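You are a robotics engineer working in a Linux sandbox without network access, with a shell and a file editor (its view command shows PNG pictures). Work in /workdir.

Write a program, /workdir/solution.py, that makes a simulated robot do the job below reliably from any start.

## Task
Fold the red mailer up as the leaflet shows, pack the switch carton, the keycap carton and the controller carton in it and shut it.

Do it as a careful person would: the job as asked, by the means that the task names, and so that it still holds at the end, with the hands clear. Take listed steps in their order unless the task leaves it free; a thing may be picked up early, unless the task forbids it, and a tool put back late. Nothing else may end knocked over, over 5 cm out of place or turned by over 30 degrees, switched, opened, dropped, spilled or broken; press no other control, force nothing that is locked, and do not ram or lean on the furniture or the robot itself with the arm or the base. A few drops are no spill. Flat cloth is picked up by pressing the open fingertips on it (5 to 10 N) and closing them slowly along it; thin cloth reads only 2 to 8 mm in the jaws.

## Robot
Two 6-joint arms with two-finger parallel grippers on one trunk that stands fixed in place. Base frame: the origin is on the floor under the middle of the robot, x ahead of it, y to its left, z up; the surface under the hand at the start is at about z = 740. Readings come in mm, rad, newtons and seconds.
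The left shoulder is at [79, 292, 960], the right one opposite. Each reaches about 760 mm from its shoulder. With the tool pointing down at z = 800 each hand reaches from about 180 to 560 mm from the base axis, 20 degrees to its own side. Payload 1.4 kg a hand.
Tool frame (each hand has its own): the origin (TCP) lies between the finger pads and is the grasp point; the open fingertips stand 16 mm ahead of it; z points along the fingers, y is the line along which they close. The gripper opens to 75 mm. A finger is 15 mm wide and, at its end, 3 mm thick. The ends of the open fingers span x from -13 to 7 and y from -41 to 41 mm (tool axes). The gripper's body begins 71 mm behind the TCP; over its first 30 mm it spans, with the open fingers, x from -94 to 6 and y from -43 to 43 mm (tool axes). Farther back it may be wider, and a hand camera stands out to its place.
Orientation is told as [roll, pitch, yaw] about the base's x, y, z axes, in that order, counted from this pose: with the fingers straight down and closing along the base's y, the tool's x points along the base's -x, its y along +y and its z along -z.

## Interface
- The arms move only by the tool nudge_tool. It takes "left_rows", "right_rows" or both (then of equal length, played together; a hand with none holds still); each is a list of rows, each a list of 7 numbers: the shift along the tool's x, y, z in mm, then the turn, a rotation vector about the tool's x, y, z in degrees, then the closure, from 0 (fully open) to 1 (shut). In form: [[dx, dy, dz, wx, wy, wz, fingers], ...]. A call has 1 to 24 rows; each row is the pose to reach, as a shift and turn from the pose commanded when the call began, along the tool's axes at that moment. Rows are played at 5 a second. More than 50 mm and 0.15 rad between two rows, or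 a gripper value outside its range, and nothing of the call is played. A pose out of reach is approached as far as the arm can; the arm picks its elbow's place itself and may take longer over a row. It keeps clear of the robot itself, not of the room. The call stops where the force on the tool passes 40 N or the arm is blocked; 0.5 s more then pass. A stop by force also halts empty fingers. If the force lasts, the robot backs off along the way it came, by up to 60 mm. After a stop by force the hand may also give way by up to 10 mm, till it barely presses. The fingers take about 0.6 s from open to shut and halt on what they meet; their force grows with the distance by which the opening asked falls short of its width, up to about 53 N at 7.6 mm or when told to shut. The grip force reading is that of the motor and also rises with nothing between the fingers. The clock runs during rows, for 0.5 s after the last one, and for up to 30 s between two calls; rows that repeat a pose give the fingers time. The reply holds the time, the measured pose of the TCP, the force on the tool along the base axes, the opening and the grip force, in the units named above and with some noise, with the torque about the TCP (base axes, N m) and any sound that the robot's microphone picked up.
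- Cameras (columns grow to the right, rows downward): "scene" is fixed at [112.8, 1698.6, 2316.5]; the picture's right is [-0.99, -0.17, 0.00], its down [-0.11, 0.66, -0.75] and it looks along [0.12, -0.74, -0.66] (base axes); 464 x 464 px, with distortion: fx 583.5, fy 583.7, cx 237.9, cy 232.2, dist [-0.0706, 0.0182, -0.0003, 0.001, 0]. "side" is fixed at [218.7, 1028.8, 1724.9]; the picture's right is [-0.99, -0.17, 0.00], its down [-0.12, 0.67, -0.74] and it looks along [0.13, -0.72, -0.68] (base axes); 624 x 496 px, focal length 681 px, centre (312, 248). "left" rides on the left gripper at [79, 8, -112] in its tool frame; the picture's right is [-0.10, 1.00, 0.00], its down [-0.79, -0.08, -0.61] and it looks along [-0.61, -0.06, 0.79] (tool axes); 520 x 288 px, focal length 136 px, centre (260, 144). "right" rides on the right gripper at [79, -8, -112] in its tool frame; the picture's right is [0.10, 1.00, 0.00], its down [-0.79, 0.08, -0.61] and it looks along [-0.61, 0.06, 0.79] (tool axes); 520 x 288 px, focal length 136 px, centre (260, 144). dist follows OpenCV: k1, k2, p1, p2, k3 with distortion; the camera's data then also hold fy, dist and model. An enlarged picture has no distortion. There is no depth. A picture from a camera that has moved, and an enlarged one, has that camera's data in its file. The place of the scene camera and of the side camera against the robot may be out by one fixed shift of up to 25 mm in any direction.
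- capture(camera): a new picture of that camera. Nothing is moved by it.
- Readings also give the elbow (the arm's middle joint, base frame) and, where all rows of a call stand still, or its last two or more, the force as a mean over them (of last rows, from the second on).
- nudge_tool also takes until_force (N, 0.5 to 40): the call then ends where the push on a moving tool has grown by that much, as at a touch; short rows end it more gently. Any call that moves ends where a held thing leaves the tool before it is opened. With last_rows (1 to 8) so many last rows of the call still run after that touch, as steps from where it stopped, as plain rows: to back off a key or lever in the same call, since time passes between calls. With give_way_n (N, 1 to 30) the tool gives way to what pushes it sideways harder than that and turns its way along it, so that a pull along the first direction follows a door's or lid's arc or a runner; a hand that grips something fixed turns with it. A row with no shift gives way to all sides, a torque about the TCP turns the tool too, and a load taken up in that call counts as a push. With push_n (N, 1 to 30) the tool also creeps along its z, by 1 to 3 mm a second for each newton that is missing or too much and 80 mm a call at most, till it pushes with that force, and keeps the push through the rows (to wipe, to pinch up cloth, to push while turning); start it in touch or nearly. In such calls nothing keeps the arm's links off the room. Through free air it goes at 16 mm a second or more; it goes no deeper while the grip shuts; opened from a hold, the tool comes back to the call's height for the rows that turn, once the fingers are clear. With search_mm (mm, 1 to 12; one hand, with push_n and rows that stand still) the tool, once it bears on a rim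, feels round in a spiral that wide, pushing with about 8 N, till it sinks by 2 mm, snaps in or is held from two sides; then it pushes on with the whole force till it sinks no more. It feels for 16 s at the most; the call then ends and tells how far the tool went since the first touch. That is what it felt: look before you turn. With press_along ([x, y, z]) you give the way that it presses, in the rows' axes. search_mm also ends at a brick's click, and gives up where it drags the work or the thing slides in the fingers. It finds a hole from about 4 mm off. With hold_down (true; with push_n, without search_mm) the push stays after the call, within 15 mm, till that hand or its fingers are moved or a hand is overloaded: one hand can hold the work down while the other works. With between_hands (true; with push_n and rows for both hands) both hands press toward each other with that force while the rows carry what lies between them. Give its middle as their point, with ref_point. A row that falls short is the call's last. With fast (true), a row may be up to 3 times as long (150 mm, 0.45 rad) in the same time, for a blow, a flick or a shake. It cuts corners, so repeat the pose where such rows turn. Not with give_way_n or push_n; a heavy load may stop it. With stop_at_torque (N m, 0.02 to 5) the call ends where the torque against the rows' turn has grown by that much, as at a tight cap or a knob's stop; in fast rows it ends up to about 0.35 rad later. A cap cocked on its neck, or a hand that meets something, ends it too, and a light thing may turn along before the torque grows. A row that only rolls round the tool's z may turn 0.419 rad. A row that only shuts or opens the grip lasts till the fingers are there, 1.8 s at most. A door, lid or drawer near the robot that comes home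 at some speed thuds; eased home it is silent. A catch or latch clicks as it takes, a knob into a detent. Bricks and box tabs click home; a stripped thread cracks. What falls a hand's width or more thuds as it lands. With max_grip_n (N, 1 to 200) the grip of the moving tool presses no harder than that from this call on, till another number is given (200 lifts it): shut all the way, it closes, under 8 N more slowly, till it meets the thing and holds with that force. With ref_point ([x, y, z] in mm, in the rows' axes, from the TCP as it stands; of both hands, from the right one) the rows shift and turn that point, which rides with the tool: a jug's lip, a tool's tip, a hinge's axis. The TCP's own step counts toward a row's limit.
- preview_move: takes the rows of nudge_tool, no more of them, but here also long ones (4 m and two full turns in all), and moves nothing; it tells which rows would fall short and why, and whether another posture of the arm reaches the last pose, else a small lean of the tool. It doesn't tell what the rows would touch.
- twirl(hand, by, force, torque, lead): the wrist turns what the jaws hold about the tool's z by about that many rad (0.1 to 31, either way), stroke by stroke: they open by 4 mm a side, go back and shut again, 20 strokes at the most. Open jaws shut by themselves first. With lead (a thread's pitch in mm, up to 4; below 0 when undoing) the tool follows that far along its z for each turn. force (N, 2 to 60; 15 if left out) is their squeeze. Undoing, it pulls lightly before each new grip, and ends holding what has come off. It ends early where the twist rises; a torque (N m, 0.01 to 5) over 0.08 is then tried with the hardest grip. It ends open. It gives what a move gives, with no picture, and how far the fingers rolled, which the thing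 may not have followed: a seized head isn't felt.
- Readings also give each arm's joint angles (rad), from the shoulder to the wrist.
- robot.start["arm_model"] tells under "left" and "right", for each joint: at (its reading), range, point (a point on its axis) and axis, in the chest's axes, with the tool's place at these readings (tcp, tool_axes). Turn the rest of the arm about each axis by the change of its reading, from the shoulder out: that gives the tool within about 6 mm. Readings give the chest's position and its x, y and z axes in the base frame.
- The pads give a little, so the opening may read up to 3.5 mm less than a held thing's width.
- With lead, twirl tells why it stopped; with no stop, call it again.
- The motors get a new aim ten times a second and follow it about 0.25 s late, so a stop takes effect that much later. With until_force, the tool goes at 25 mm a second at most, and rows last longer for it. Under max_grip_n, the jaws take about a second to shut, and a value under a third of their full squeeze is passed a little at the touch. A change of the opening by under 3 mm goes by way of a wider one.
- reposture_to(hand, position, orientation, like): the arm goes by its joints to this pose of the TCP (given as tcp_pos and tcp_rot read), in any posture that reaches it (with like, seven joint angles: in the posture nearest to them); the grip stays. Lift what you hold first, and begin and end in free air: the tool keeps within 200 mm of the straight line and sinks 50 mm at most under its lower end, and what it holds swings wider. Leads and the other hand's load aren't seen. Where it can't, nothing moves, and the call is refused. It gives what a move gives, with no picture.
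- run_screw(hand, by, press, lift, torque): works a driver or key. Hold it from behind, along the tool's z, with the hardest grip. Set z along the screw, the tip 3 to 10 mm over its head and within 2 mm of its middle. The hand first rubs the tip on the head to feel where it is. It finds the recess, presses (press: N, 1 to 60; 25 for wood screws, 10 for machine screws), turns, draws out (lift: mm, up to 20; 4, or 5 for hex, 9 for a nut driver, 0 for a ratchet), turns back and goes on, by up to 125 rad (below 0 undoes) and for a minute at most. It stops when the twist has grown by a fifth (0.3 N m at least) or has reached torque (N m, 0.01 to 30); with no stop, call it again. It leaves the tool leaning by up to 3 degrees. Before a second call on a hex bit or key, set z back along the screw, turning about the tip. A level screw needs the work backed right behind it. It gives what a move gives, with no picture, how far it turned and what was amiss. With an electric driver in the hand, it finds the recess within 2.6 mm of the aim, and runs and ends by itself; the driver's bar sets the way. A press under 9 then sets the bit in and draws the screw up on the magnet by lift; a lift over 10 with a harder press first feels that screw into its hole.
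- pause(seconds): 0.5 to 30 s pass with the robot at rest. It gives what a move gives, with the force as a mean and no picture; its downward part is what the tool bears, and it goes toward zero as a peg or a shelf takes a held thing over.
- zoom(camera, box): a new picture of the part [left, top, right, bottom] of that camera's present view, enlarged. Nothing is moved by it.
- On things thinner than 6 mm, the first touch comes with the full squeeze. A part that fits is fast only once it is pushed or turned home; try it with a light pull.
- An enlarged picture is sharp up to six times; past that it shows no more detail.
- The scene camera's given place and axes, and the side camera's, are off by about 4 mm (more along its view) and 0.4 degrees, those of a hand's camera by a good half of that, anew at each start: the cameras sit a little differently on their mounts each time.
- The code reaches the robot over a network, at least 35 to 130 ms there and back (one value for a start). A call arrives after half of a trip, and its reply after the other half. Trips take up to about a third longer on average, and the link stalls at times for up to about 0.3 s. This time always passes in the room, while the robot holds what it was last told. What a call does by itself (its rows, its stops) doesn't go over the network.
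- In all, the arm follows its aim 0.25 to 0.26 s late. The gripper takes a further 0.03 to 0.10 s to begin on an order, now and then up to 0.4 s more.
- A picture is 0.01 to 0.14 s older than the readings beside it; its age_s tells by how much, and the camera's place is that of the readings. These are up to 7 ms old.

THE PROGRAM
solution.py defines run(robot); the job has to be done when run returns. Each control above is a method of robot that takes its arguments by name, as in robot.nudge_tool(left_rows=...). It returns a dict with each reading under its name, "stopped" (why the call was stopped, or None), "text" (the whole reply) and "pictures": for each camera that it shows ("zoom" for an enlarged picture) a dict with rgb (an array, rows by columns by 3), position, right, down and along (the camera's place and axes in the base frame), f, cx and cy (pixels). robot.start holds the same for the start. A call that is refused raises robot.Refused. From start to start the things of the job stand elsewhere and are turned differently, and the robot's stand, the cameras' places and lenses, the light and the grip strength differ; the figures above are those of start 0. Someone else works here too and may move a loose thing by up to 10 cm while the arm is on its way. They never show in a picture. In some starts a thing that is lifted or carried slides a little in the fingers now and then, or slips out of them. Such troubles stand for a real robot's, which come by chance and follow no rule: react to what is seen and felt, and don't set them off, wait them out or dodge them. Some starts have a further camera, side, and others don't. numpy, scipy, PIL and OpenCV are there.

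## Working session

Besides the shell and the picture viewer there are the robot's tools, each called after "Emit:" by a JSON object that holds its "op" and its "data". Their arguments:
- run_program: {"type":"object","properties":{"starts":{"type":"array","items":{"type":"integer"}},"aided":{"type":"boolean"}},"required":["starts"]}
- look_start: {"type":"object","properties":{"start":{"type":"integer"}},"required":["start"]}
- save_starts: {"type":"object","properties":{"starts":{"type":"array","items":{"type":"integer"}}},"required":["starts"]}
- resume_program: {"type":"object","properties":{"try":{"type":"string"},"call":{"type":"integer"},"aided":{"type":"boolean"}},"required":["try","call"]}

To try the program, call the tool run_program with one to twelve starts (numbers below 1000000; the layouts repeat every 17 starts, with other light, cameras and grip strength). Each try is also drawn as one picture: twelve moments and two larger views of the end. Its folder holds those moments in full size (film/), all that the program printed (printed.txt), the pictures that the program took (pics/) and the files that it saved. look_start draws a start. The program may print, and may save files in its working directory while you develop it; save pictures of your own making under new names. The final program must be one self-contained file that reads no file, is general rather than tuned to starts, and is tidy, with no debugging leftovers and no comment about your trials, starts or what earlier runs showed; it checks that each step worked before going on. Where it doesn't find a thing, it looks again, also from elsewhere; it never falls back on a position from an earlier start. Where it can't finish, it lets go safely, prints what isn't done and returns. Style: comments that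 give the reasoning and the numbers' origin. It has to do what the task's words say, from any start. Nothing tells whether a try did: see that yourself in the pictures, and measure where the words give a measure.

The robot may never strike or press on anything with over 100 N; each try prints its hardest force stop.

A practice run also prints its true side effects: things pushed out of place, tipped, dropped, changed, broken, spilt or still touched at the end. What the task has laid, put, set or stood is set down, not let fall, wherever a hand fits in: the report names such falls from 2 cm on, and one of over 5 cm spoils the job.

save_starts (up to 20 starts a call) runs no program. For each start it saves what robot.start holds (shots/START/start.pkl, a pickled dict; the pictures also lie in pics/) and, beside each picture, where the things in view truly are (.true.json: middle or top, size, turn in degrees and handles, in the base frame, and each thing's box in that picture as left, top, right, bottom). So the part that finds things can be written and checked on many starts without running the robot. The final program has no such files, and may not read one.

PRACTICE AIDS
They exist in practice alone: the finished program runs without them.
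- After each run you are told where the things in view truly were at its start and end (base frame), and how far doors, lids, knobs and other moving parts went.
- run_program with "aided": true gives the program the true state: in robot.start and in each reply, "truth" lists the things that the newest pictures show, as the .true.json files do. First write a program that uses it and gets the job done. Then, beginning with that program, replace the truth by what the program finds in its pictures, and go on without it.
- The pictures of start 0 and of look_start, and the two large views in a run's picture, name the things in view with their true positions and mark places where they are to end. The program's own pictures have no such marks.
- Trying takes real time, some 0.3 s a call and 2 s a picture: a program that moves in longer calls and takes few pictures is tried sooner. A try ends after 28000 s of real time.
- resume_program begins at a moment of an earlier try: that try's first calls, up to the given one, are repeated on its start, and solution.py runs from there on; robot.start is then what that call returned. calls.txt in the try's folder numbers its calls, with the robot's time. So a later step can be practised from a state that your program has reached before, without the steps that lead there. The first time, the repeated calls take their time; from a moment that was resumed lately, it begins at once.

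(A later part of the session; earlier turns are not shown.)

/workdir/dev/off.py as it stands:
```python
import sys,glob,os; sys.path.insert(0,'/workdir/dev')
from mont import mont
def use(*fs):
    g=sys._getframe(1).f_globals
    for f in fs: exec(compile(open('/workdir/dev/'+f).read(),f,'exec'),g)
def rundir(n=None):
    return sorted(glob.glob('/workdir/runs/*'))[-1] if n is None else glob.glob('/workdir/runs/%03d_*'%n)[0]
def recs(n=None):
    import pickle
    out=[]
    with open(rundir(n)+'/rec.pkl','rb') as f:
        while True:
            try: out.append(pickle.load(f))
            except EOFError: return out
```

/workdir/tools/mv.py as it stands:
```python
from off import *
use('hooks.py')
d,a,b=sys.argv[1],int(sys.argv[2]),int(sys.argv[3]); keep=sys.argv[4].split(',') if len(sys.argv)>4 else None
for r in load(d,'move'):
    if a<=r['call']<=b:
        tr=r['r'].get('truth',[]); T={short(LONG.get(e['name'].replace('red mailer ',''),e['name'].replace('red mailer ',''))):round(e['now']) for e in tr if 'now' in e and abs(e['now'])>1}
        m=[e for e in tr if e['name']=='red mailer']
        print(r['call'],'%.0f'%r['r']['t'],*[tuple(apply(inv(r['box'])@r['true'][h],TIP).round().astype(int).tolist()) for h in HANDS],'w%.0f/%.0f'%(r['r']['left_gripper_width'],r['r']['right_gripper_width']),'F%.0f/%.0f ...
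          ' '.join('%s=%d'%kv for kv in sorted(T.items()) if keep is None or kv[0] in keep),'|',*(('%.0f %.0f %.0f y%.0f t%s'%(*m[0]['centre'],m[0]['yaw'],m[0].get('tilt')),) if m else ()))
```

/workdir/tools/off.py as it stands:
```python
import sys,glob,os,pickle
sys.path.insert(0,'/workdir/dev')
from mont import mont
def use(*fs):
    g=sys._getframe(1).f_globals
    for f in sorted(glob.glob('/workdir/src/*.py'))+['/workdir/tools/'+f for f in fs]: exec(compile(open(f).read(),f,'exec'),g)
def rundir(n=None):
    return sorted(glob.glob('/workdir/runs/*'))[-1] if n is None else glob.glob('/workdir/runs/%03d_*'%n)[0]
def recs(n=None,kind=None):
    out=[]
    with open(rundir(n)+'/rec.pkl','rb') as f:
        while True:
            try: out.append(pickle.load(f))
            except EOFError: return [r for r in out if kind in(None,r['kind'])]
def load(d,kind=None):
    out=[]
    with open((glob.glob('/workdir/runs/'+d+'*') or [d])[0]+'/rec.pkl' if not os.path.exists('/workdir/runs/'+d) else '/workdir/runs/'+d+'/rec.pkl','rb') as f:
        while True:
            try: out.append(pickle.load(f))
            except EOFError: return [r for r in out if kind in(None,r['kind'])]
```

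```bash
cd /workdir; python3 tools/mv.py 075_start3 202 275 front,back,ro,rt,ri,rfe,rbe | cut -c1-150; echo; python3 tools/mv.py 075_start14 206 262 front,back,ro,rt,ri,rfe,rbe | cut -c1-150
```

```text
204 425 (-55, -53, 37) (255, -10, 48) w34/0 F-0/1 back=79 front=81 rfe=90 rt=37 | 428 6 741 y-90 t0
205 428 (-57, -55, 34) (255, -10, 48) w3/0 F-0/0 back=78 front=87 rfe=90 rt=37 | 430 8 742 y-87 t0
206 429 (-63, -55, 52) (244, -9, 14) w3/0 F0/1 back=78 front=80 rfe=90 ro=51 rt=37 | 429 8 761 y-87 t9
207 430 (-63, -55, 52) (194, -10, 7) w3/0 F-1/-3 back=78 front=80 rfe=90 ri=66 ro=51 rt=37 | 429 8 761 y-87 t9
208 432 (-61, -56, 32) (189, -10, 19) w3/0 F13/-0 back=77 front=90 rbe=83 rfe=90 ri=66 ro=51 rt=37 | 428 10 742 y-87 t0
209 434 (-61, -56, 32) (96, -11, 41) w3/0 F13/-1 front=90 rbe=88 rfe=90 ri=66 ro=86 rt=37 | 428 10 742 y-87 t0
210 440 (-61, -56, 32) (67, -14, 45) w3/47 F14/9 back=80 front=90 rbe=116 rfe=114 ri=112 ro=91 rt=3 | 428 10 741 y-87 t0
211 442 (-62, -55, 32) (68, -10, 44) w3/44 F12/21 back=80 front=90 rbe=110 rfe=125 ri=120 ro=91 rt=-2 | 430 12 741 y-86 t0
212 444 (-62, -54, 32) (70, -8, 45) w3/43 F12/16 back=80 front=90 rbe=108 rfe=122 ri=118 ro=91 rt=1 | 430 12 741 y-86 t0
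213 446 (-59, -52, 34) (69, -11, 39) w3/47 F0/1 back=80 front=90 rbe=89 rfe=92 ri=104 ro=88 rt=25 | 431 11 742 y-87 t0
214 447 (-60, -52, 34) (71, -10, 40) w16/44 F0/0 back=80 front=82 rbe=88 rfe=90 ri=101 ro=86 rt=33 | 433 13 742 y-88 t0
215 448 (-92, -53, 95) (71, -10, 39) w16/40 F-1/0 back=80 front=81 rbe=88 rfe=90 ri=102 ro=86 rt=34 | 433 14 741 y-88 t0
216 451 (-92, -53, 96) (69, -10, 40) w16/55 F-0/0 back=80 front=81 rbe=88 rfe=89 ri=95 ro=85 rt=35 | 431 16 741 y-86 t0
217 452 (-92, -53, 96) (69, -36, 105) w16/55 F-1/-0 front=81 rbe=83 rfe=89 ri=70 ro=52 rt=22 | 425 25 741 y-91 t0
218 458 (-240, -19, 150) (69, -36, 105) w0/55 F-1/-0 back=79 front=81 rbe=83 rfe=89 ri=70 ro=52 rt=22 | 425 25 741 y-91 t0
219 458 (-240, -19, 150) (69, -36, 105) w0/55 F-0/0 back=79 front=81 rbe=83 rfe=89 ri=70 ro=52 rt=22 | 425 25 741 y-91 t0
220 461 (-240, -19, 150) (242, -22, 149) w0/0 F-0/0 rfe=89 ri=70 ro=52 rt=22 | 425 25 741 y-91 t0
221 462 (-240, -19, 150) (242, -22, 149) w0/0 F-0/-0 rfe=89 ri=70 ro=52 rt=22 | 425 25 741 y-91 t0
224 466 (-178, 4, 5) (179, -1, 2) w0/0 F4/6 rbe=83 rfe=89 ri=70 ro=52 rt=22 | 425 25 741 y-91 t0
225 470 (-176, 3, 5) (175, 3, 3) w0/0 F2/2 rbe=83 rfe=89 ri=69 ro=52 rt=22 | 425 3 742 y-89 t0
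226 471 (-176, 3, 5) (179, 3, 2) w0/0 F3/3 rbe=83 rfe=89 ri=69 ro=52 rt=22 | 425 3 742 y-89 t0
227 472 (-179, 0, 33) (179, -1, 33) w0/0 F-1/1 rbe=83 rfe=89 ri=69 ro=52 rt=22 | 425 3 742 y-89 t0
228 474 (-240, -20, 150) (241, -21, 151) w0/0 F0/-1 rfe=89 ri=69 ro=52 rt=22 | 425 3 742 y-89 t0
231 479 (-56, -56, 36) (255, -10, 48) w33/0 F1/-0 back=77 front=81 ri=69 rt=22 | 425 3 742 y-89 t0
232 482 (-56, -55, 36) (255, -10, 49) w3/0 F0/1 back=76 front=86 rfe=89 rt=22 | 426 6 742 y-86 t0
233 483 (-62, -55, 53) (244, -10, 13) w3/0 F-2/0 back=76 front=81 rfe=89 ro=51 rt=22 | 425 7 760 y-86 t9
234 484 (-62, -55, 53) (194, -10, 8) w3/0 F0/0 back=76 front=81 rfe=89 ri=69 ro=51 rt=22 | 425 7 760 y-86 t9
235 486 (-61, -54, 34) (189, -9, 20) w3/0 F13/0 back=76 front=90 rbe=83 rfe=89 ri=69 ro=51 rt=22 | 425 8 742 y-86 t0
236 488 (-60, -55, 34) (96, -14, 42) w3/0 F14/-1 front=90 rbe=88 rfe=89 ri=69 ro=85 rt=22 | 425 8 742 y-86 t0
237 493 (-60, -55, 34) (64, -15, 40) w3/53 F13/7 back=80 front=90 rbe=119 rfe=98 ri=118 ro=91 rt=-6 | 425 8 741 y-86 t0
238 494 (-60, -54, 34) (65, -10, 38) w3/53 F14/17 back=81 front=89 rbe=118 rfe=118 ri=118 ro=91 rt=-4 | 427 10 741 y-85 t0
239 496 (-60, -54, 34) (66, -9, 39) w3/52 F13/14 back=80 front=89 rbe=111 rfe=90 ri=117 ro=90 rt=-2 | 428 10 741 y-85 t0
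240 500 (-60, -54, 34) (68, -8, 34) w3/49 F14/11 back=80 front=89 rbe=101 rfe=93 ri=121 ro=89 rt=1 | 428 10 741 y-85 t0
241 501 (-60, -54, 34) (72, -8, 30) w3/44 F14/5 back=81 front=89 rbe=89 rfe=90 ri=137 ro=88 rt=-8 | 428 9 741 y-85 t0
242 503 (-39, -64, 40) (100, -34, 78) w3/21 F-1/1 front=91 rbe=89 rfe=91 ri=94 ro=90 rt=22 | 410 -18 750 y-90 t5
243 505 (-40, -64, 39) (99, -34, 78) w16/21 F0/1 back=80 front=81 rbe=83 rfe=90 ri=83 ro=62 rt=16 | 414 0 741 y-91 t0
244 506 (-80, -61, 96) (99, -34, 78) w16/21 F-1/1 front=81 rbe=83 rfe=90 ri=83 ro=62 rt=16 | 414 0 741 y-91 t0
245 508 (-80, -61, 97) (98, -35, 77) w16/36 F-0/-0 front=81 rbe=83 rfe=90 ri=85 ro=62 rt=18 | 414 3 741 y-92 t0
246 509 (-80, -61, 97) (97, -67, 137) w16/36 F-0/-0 front=81 rfe=90 ri=76 ro=52 rt=15 | 413 3 741 y-92 t0
247 514 (-242, -15, 152) (96, -67, 138) w0/36 F-0/-0 front=81 rbe=83 rfe=90 ri=76 ro=52 rt=15 | 413 3 741 y-92 t0
248 515 (-242, -15, 152) (96, -67, 138) w0/36 F-1/0 front=81 rbe=83 rfe=90 ri=76 ro=52 rt=15 | 413 3 741 y-92 t0
249 518 (-242, -15, 152) (238, -28, 144) w0/0 F0/-0 rbe=83 rfe=90 ri=76 ro=52 rt=15 | 413 3 741 y-92 t0
250 519 (-242, -14, 152) (238, -28, 144) w0/0 F-0/0 rbe=83 rfe=90 ri=76 ro=52 rt=15 | 413 3 741 y-92 t0
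253 525 (-58, -56, 35) (252, -12, 43) w34/0 F2/0 back=79 front=81 ro=52 rt=15 | 413 3 741 y-92 t0
254 528 (-59, -56, 34) (252, -12, 43) w3/0 F0/1 back=79 front=86 ro=52 rt=15 | 414 5 741 y-90 t0
255 529 (-64, -56, 51) (242, -13, 8) w3/0 F-0/2 back=78 front=80 rfe=90 ro=52 rt=15 | 413 5 761 y-90 t9
256 530 (-64, -55, 52) (193, -12, 4) w3/0 F0/0 back=78 front=80 rbe=83 rfe=90 ro=52 rt=15 | 413 5 761 y-90 t9
257 532 (-64, -55, 32) (187, -13, 14) w3/0 F13/0 back=78 front=90 rbe=83 rfe=90 ri=76 ro=52 rt=15 | 413 7 742 y-90 t0
258 534 (-64, -57, 32) (94, -13, 41) w3/0 F13/0 front=90 rbe=89 rfe=90 ri=76 ro=90 rt=15 | 412 7 742 y-90 t0
259 539 (-64, -56, 32) (66, -17, 43) w3/48 F13/11 back=80 front=90 rbe=114 rfe=120 ri=116 ro=91 | 413 8 741 y-90 t0
260 542 (-64, -56, 32) (68, -13, 42) w3/44 F13/23 back=80 front=90 rbe=107 rfe=121 ri=123 ro=91 rt=-4 | 414 9 741 y-90 t0
261 543 (-64, -55, 32) (70, -12, 42) w3/42 F15/18 front=90 rbe=104 rfe=118 ri=122 ro=91 | 414 9 741 y-89 t0
262 545 (-62, -55, 33) (78, -20, 7) w3/30 F-0/0 back=80 front=90 rbe=90 rfe=90 ri=125 ro=90 rt=31 | 413 8 742 y-91 t0
263 547 (-64, -56, 32) (79, -22, 7) w16/10 F-0/0 back=80 front=88 rbe=90 rfe=90 ri=124 ro=90 rt=54 | 413 14 742 y-91 t0
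264 548 (-96, -55, 94) (80, -21, 7) w16/9 F-1/-1 back=80 front=88 rbe=90 rfe=90 ri=121 ro=90 rt=58 | 413 15 742 y-91 t0
265 550 (-96, -56, 94) (81, -22, 7) w16/22 F-0/0 back=80 front=81 rbe=90 rfe=90 ri=119 ro=90 rt=47 | 412 8 741 y-91 t0
266 551 (-96, -56, 94) (83, -53, 68) w16/22 F-1/-1 front=80 rbe=90 rfe=90 ri=121 ro=90 rt=44 | 375 4 781 y-89 t17
267 557 (-229, -32, 145) (83, -53, 68) w0/22 F-1/-1 back=80 front=80 rbe=90 rfe=90 ri=121 ro=90 rt=44 | 375 4 781 y-89 t17
268 558 (-240, -30, 151) (83, -53, 68) w0/22 F1/-1 back=80 front=80 rbe=90 rfe=90 ri=121 ro=90 rt=44 | 375 4 781 y-89 t17
269 560 (-240, -30, 151) (244, -12, 148) w0/9 F0/-2 back=80 front=80 rbe=90 rfe=90 ri=121 ro=90 rt=58 | 411 -148 890 y-90 t20
270 561 (-240, -30, 151) (244, -12, 148) w0/9 F0/0 back=80 front=80 rbe=90 rfe=90 ri=121 ro=90 rt=58 | 411 -148 890 y-90 t20
273 566 (-198, -72, 128) (206, -56, 127) w0/9 F-0/-0 back=80 front=80 rbe=90 rfe=90 ri=121 ro=90 rt=58 | 313 -116 876 y-54 t22

206 419 (-239, -25, 149) (240, -17, 149) w0/0 F0/0 rbe=81 rfe=91 | 431 3 741 y-91 t0
209 424 (-55, -55, 36) (254, -11, 50) w34/0 F0/1 back=81 front=81 | 431 3 741 y-91 t0
210 426 (-56, -54, 35) (254, -11, 50) w3/0 F0/0 back=79 front=86 | 433 5 742 y-89 t0
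211 428 (-63, -54, 52) (244, -10, 14) w3/0 F0/0 back=79 front=81 | 432 7 760 y-89 t9
212 429 (-63, -54, 52) (193, -9, 8) w3/0 F-2/1 back=79 front=81 rfe=91 | 432 7 760 y-89 t9
213 430 (-63, -55, 33) (190, -8, 19) w3/0 F12/-1 back=78 front=90 rbe=81 rfe=91 ri=6 ro=11 rt=6 | 432 9 741 y-88 t0
214 432 (-67, -54, 32) (91, -1, 64) w3/0 F13/4 front=90 rbe=87 rfe=91 ri=5 ro=81 rt=8 | 434 17 741 y-87 t0
215 437 (-67, -54, 32) (64, -9, 34) w3/43 F13/2 back=77 front=90 rbe=89 rfe=91 ri=63 ro=88 rt=71 | 433 16 741 y-88 t0
216 439 (-67, -54, 32) (71, -4, 14) w3/25 F13/2 back=78 front=90 rbe=89 rfe=91 ri=102 ro=89 rt=61 | 433 16 741 y-88 t0
217 441 (-68, -54, 32) (78, -4, 14) w3/11 F12/1 back=78 front=90 rbe=90 rfe=90 ri=115 ro=90 rt=61 | 432 16 742 y-88 t0
218 444 (-67, -55, 32) (79, -5, 13) w3/9 F14/-3 back=79 front=90 rbe=90 rfe=90 ri=120 ro=90 rt=59 | 432 15 742 y-89 t0
219 445 (-67, -55, 32) (81, -5, 12) w3/26 F13/-1 back=79 front=90 rbe=90 rfe=90 ri=117 ro=90 rt=54 | 432 15 742 y-89 t0
220 451 (-67, -55, 32) (84, -7, 63) w3/0 F12/6 front=90 rbe=81 rfe=90 ri=78 ro=48 rt=40 | 430 13 741 y-90 t0
221 452 (-67, -55, 32) (129, -48, 110) w3/0 F15/-0 back=79 front=90 rfe=90 ri=68 ro=48 rt=36 | 430 13 742 y-90 t0
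222 455 (-91, -62, 114) (129, -48, 110) w30/0 F-1/0 front=81 rbe=81 rfe=90 ri=68 ro=48 rt=36 | 430 8 741 y-89 t0
223 459 (-241, -25, 150) (239, -16, 150) w0/0 F-1/-0 rfe=90 ri=68 ro=48 rt=36 | 430 8 741 y-89 t0
226 465 (-54, -55, 38) (254, -10, 49) w34/0 F0/0 back=78 front=81 rfe=90 rt=36 | 430 8 741 y-89 t0
227 467 (-55, -56, 35) (254, -10, 49) w3/0 F-0/1 back=76 front=87 rfe=90 rt=36 | 431 11 742 y-87 t0
228 468 (-62, -55, 54) (243, -9, 15) w3/0 F-0/1 back=76 front=80 rfe=90 ro=48 rt=36 | 430 13 761 y-87 t9
229 469 (-62, -55, 54) (192, -10, 8) w3/0 F0/-2 back=76 front=80 rbe=81 rfe=90 ri=68 ro=48 rt=36 | 430 13 761 y-87 t9
230 471 (-62, -55, 33) (188, -10, 20) w3/0 F12/-0 back=76 front=90 rbe=81 rfe=90 ri=68 ro=48 rt=36 | 430 14 742 y-87 t0
231 473 (-61, -55, 34) (97, -12, 43) w3/0 F13/0 front=90 rbe=87 rfe=90 ri=68 ro=82 rt=36 | 430 14 742 y-87 t0
232 478 (-62, -55, 34) (64, -14, 44) w3/50 F12/8 back=81 front=89 rbe=127 rfe=129 ri=110 ro=92 rt=2 | 430 14 741 y-87 t0
233 480 (-64, -53, 34) (59, -8, 43) w3/48 F13/18 back=81 front=89 rbe=123 rfe=138 ri=114 ro=92 rt=-2 | 434 19 741 y-86 t0
234 481 (-64, -53, 34) (61, -6, 44) w3/49 F12/14 back=81 front=89 rbe=122 rfe=137 ri=112 ro=92 rt=1 | 434 19 741 y-86 t0
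235 485 (-64, -52, 34) (63, -5, 44) w3/47 F13/16 back=81 front=90 rbe=118 rfe=134 ri=110 ro=92 rt=5 | 435 19 741 y-86 t0
236 491 (-64, -52, 34) (67, -4, 44) w3/37 F13/15 back=81 front=90 rbe=103 rfe=115 ri=131 ro=91 rt=-11 | 435 19 741 y-86 t0
237 496 (-62, -54, 33) (83, -7, 64) w3/0 F12/7 front=90 rbe=83 rfe=91 ri=100 ro=44 rt=20 | 430 15 741 y-88 t0
238 498 (-62, -55, 33) (130, -51, 108) w3/0 F13/1 back=80 front=90 rfe=91 ri=76 ro=44 rt=12 | 430 15 742 y-88 t0
239 501 (-91, -62, 114) (129, -52, 107) w30/0 F-1/-0 front=81 rbe=81 rfe=91 ri=76 ro=44 rt=12 | 434 15 741 y-87 t0
240 504 (-242, -16, 150) (238, -25, 150) w0/0 F0/-1 rfe=91 ri=76 ro=44 rt=12 | 434 15 741 y-87 t0
243 510 (-56, -56, 37) (254, -10, 49) w34/0 F-0/1 back=79 front=81 ri=76 rt=12 | 434 15 741 y-87 t0
244 512 (-56, -55, 36) (254, -10, 49) w2/0 F2/0 back=78 front=87 ri=76 rt=12 | 435 17 742 y-85 t0
245 514 (-63, -55, 53) (243, -10, 14) w2/0 F-0/0 back=77 front=80 rfe=91 ro=44 rt=12 | 433 18 761 y-85 t9
246 515 (-63, -55, 53) (193, -10, 7) w2/0 F0/1 back=77 front=80 rbe=81 rfe=91 ri=76 ro=44 rt=12 | 433 18 761 y-85 t9
247 516 (-61, -54, 33) (188, -10, 19) w2/0 F14/-1 back=77 front=89 rbe=81 rfe=91 ri=76 ro=44 rt=12 | 434 18 742 y-85 t0
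248 518 (-61, -54, 34) (96, -11, 42) w2/0 F13/-2 front=89 rbe=88 rfe=91 ri=75 ro=85 rt=12 | 434 18 742 y-85 t0
249 523 (-62, -55, 33) (66, -17, 37) w2/53 F11/5 back=82 front=89 rbe=128 rfe=91 ri=123 ro=87 rt=-13 | 434 19 741 y-86 t0
250 525 (-61, -55, 33) (67, -14, 35) w2/53 F12/15 back=84 front=89 rbe=135 rfe=91 ri=124 ro=89 rt=-15 | 435 19 741 y-85 t0
251 526 (-61, -54, 33) (69, -13, 36) w2/53 F12/14 back=83 front=89 rbe=131 rfe=91 ri=120 ro=88 rt=-10 | 435 19 741 y-85 t0
252 530 (-61, -54, 33) (69, -12, 34) w2/53 F13/11 back=84 front=89 rbe=129 rfe=91 ri=118 ro=88 rt=-7 | 435 19 741 y-85 t0
253 530 (-61, -54, 33) (69, -12, 34) w2/52 F13/12 back=84 front=89 rbe=126 rfe=91 ri=121 ro=87 rt=-10 | 435 19 741 y-85 t0
254 536 (-15, -56, 51) (32, 58, 132) w20/54 F2/-1 front=92 rbe=86 rfe=91 ri=129 ro=76 rt=-16 | 471 21 797 y-39 t35
255 538 (-18, -58, 49) (28, 60, 134) w34/53 F1/-0 front=88 rbe=86 rfe=91 ri=130 ro=76 rt=-16 | 473 23 799 y-36 t36
256 540 (-67, -57, 99) (27, 60, 134) w34/53 F-1/0 front=84 rbe=86 rfe=91 ri=130 ro=77 rt=-16 | 470 24 799 y-35 t36
257 542 (-69, -62, 98) (25, 58, 133) w34/67 F-1/0 back=74 rbe=83 rfe=91 ri=77 | 413 41 741 y-31 t0
258 543 (-69, -60, 98) (51, 18, 184) w34/67 F-0/0 back=74 front=81 ri=77 | 413 41 741 y-31 t0
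259 548 (-241, -4, 155) (52, 18, 184) w0/67 F-1/0 front=80 rbe=83 rfe=91 ri=76 ro=52 | 412 45 741 y-33 t0
260 553 (-241, -3, 155) (243, -22, 156) w0/0 F-0/-1 back=71 rfe=91 ri=76 | 412 45 741 y-33 t0
261 554 (-241, -3, 155) (244, -21, 157) w0/0 F0/-2 back=71 rfe=91 ri=76 | 412 45 741 y-33 t0
```

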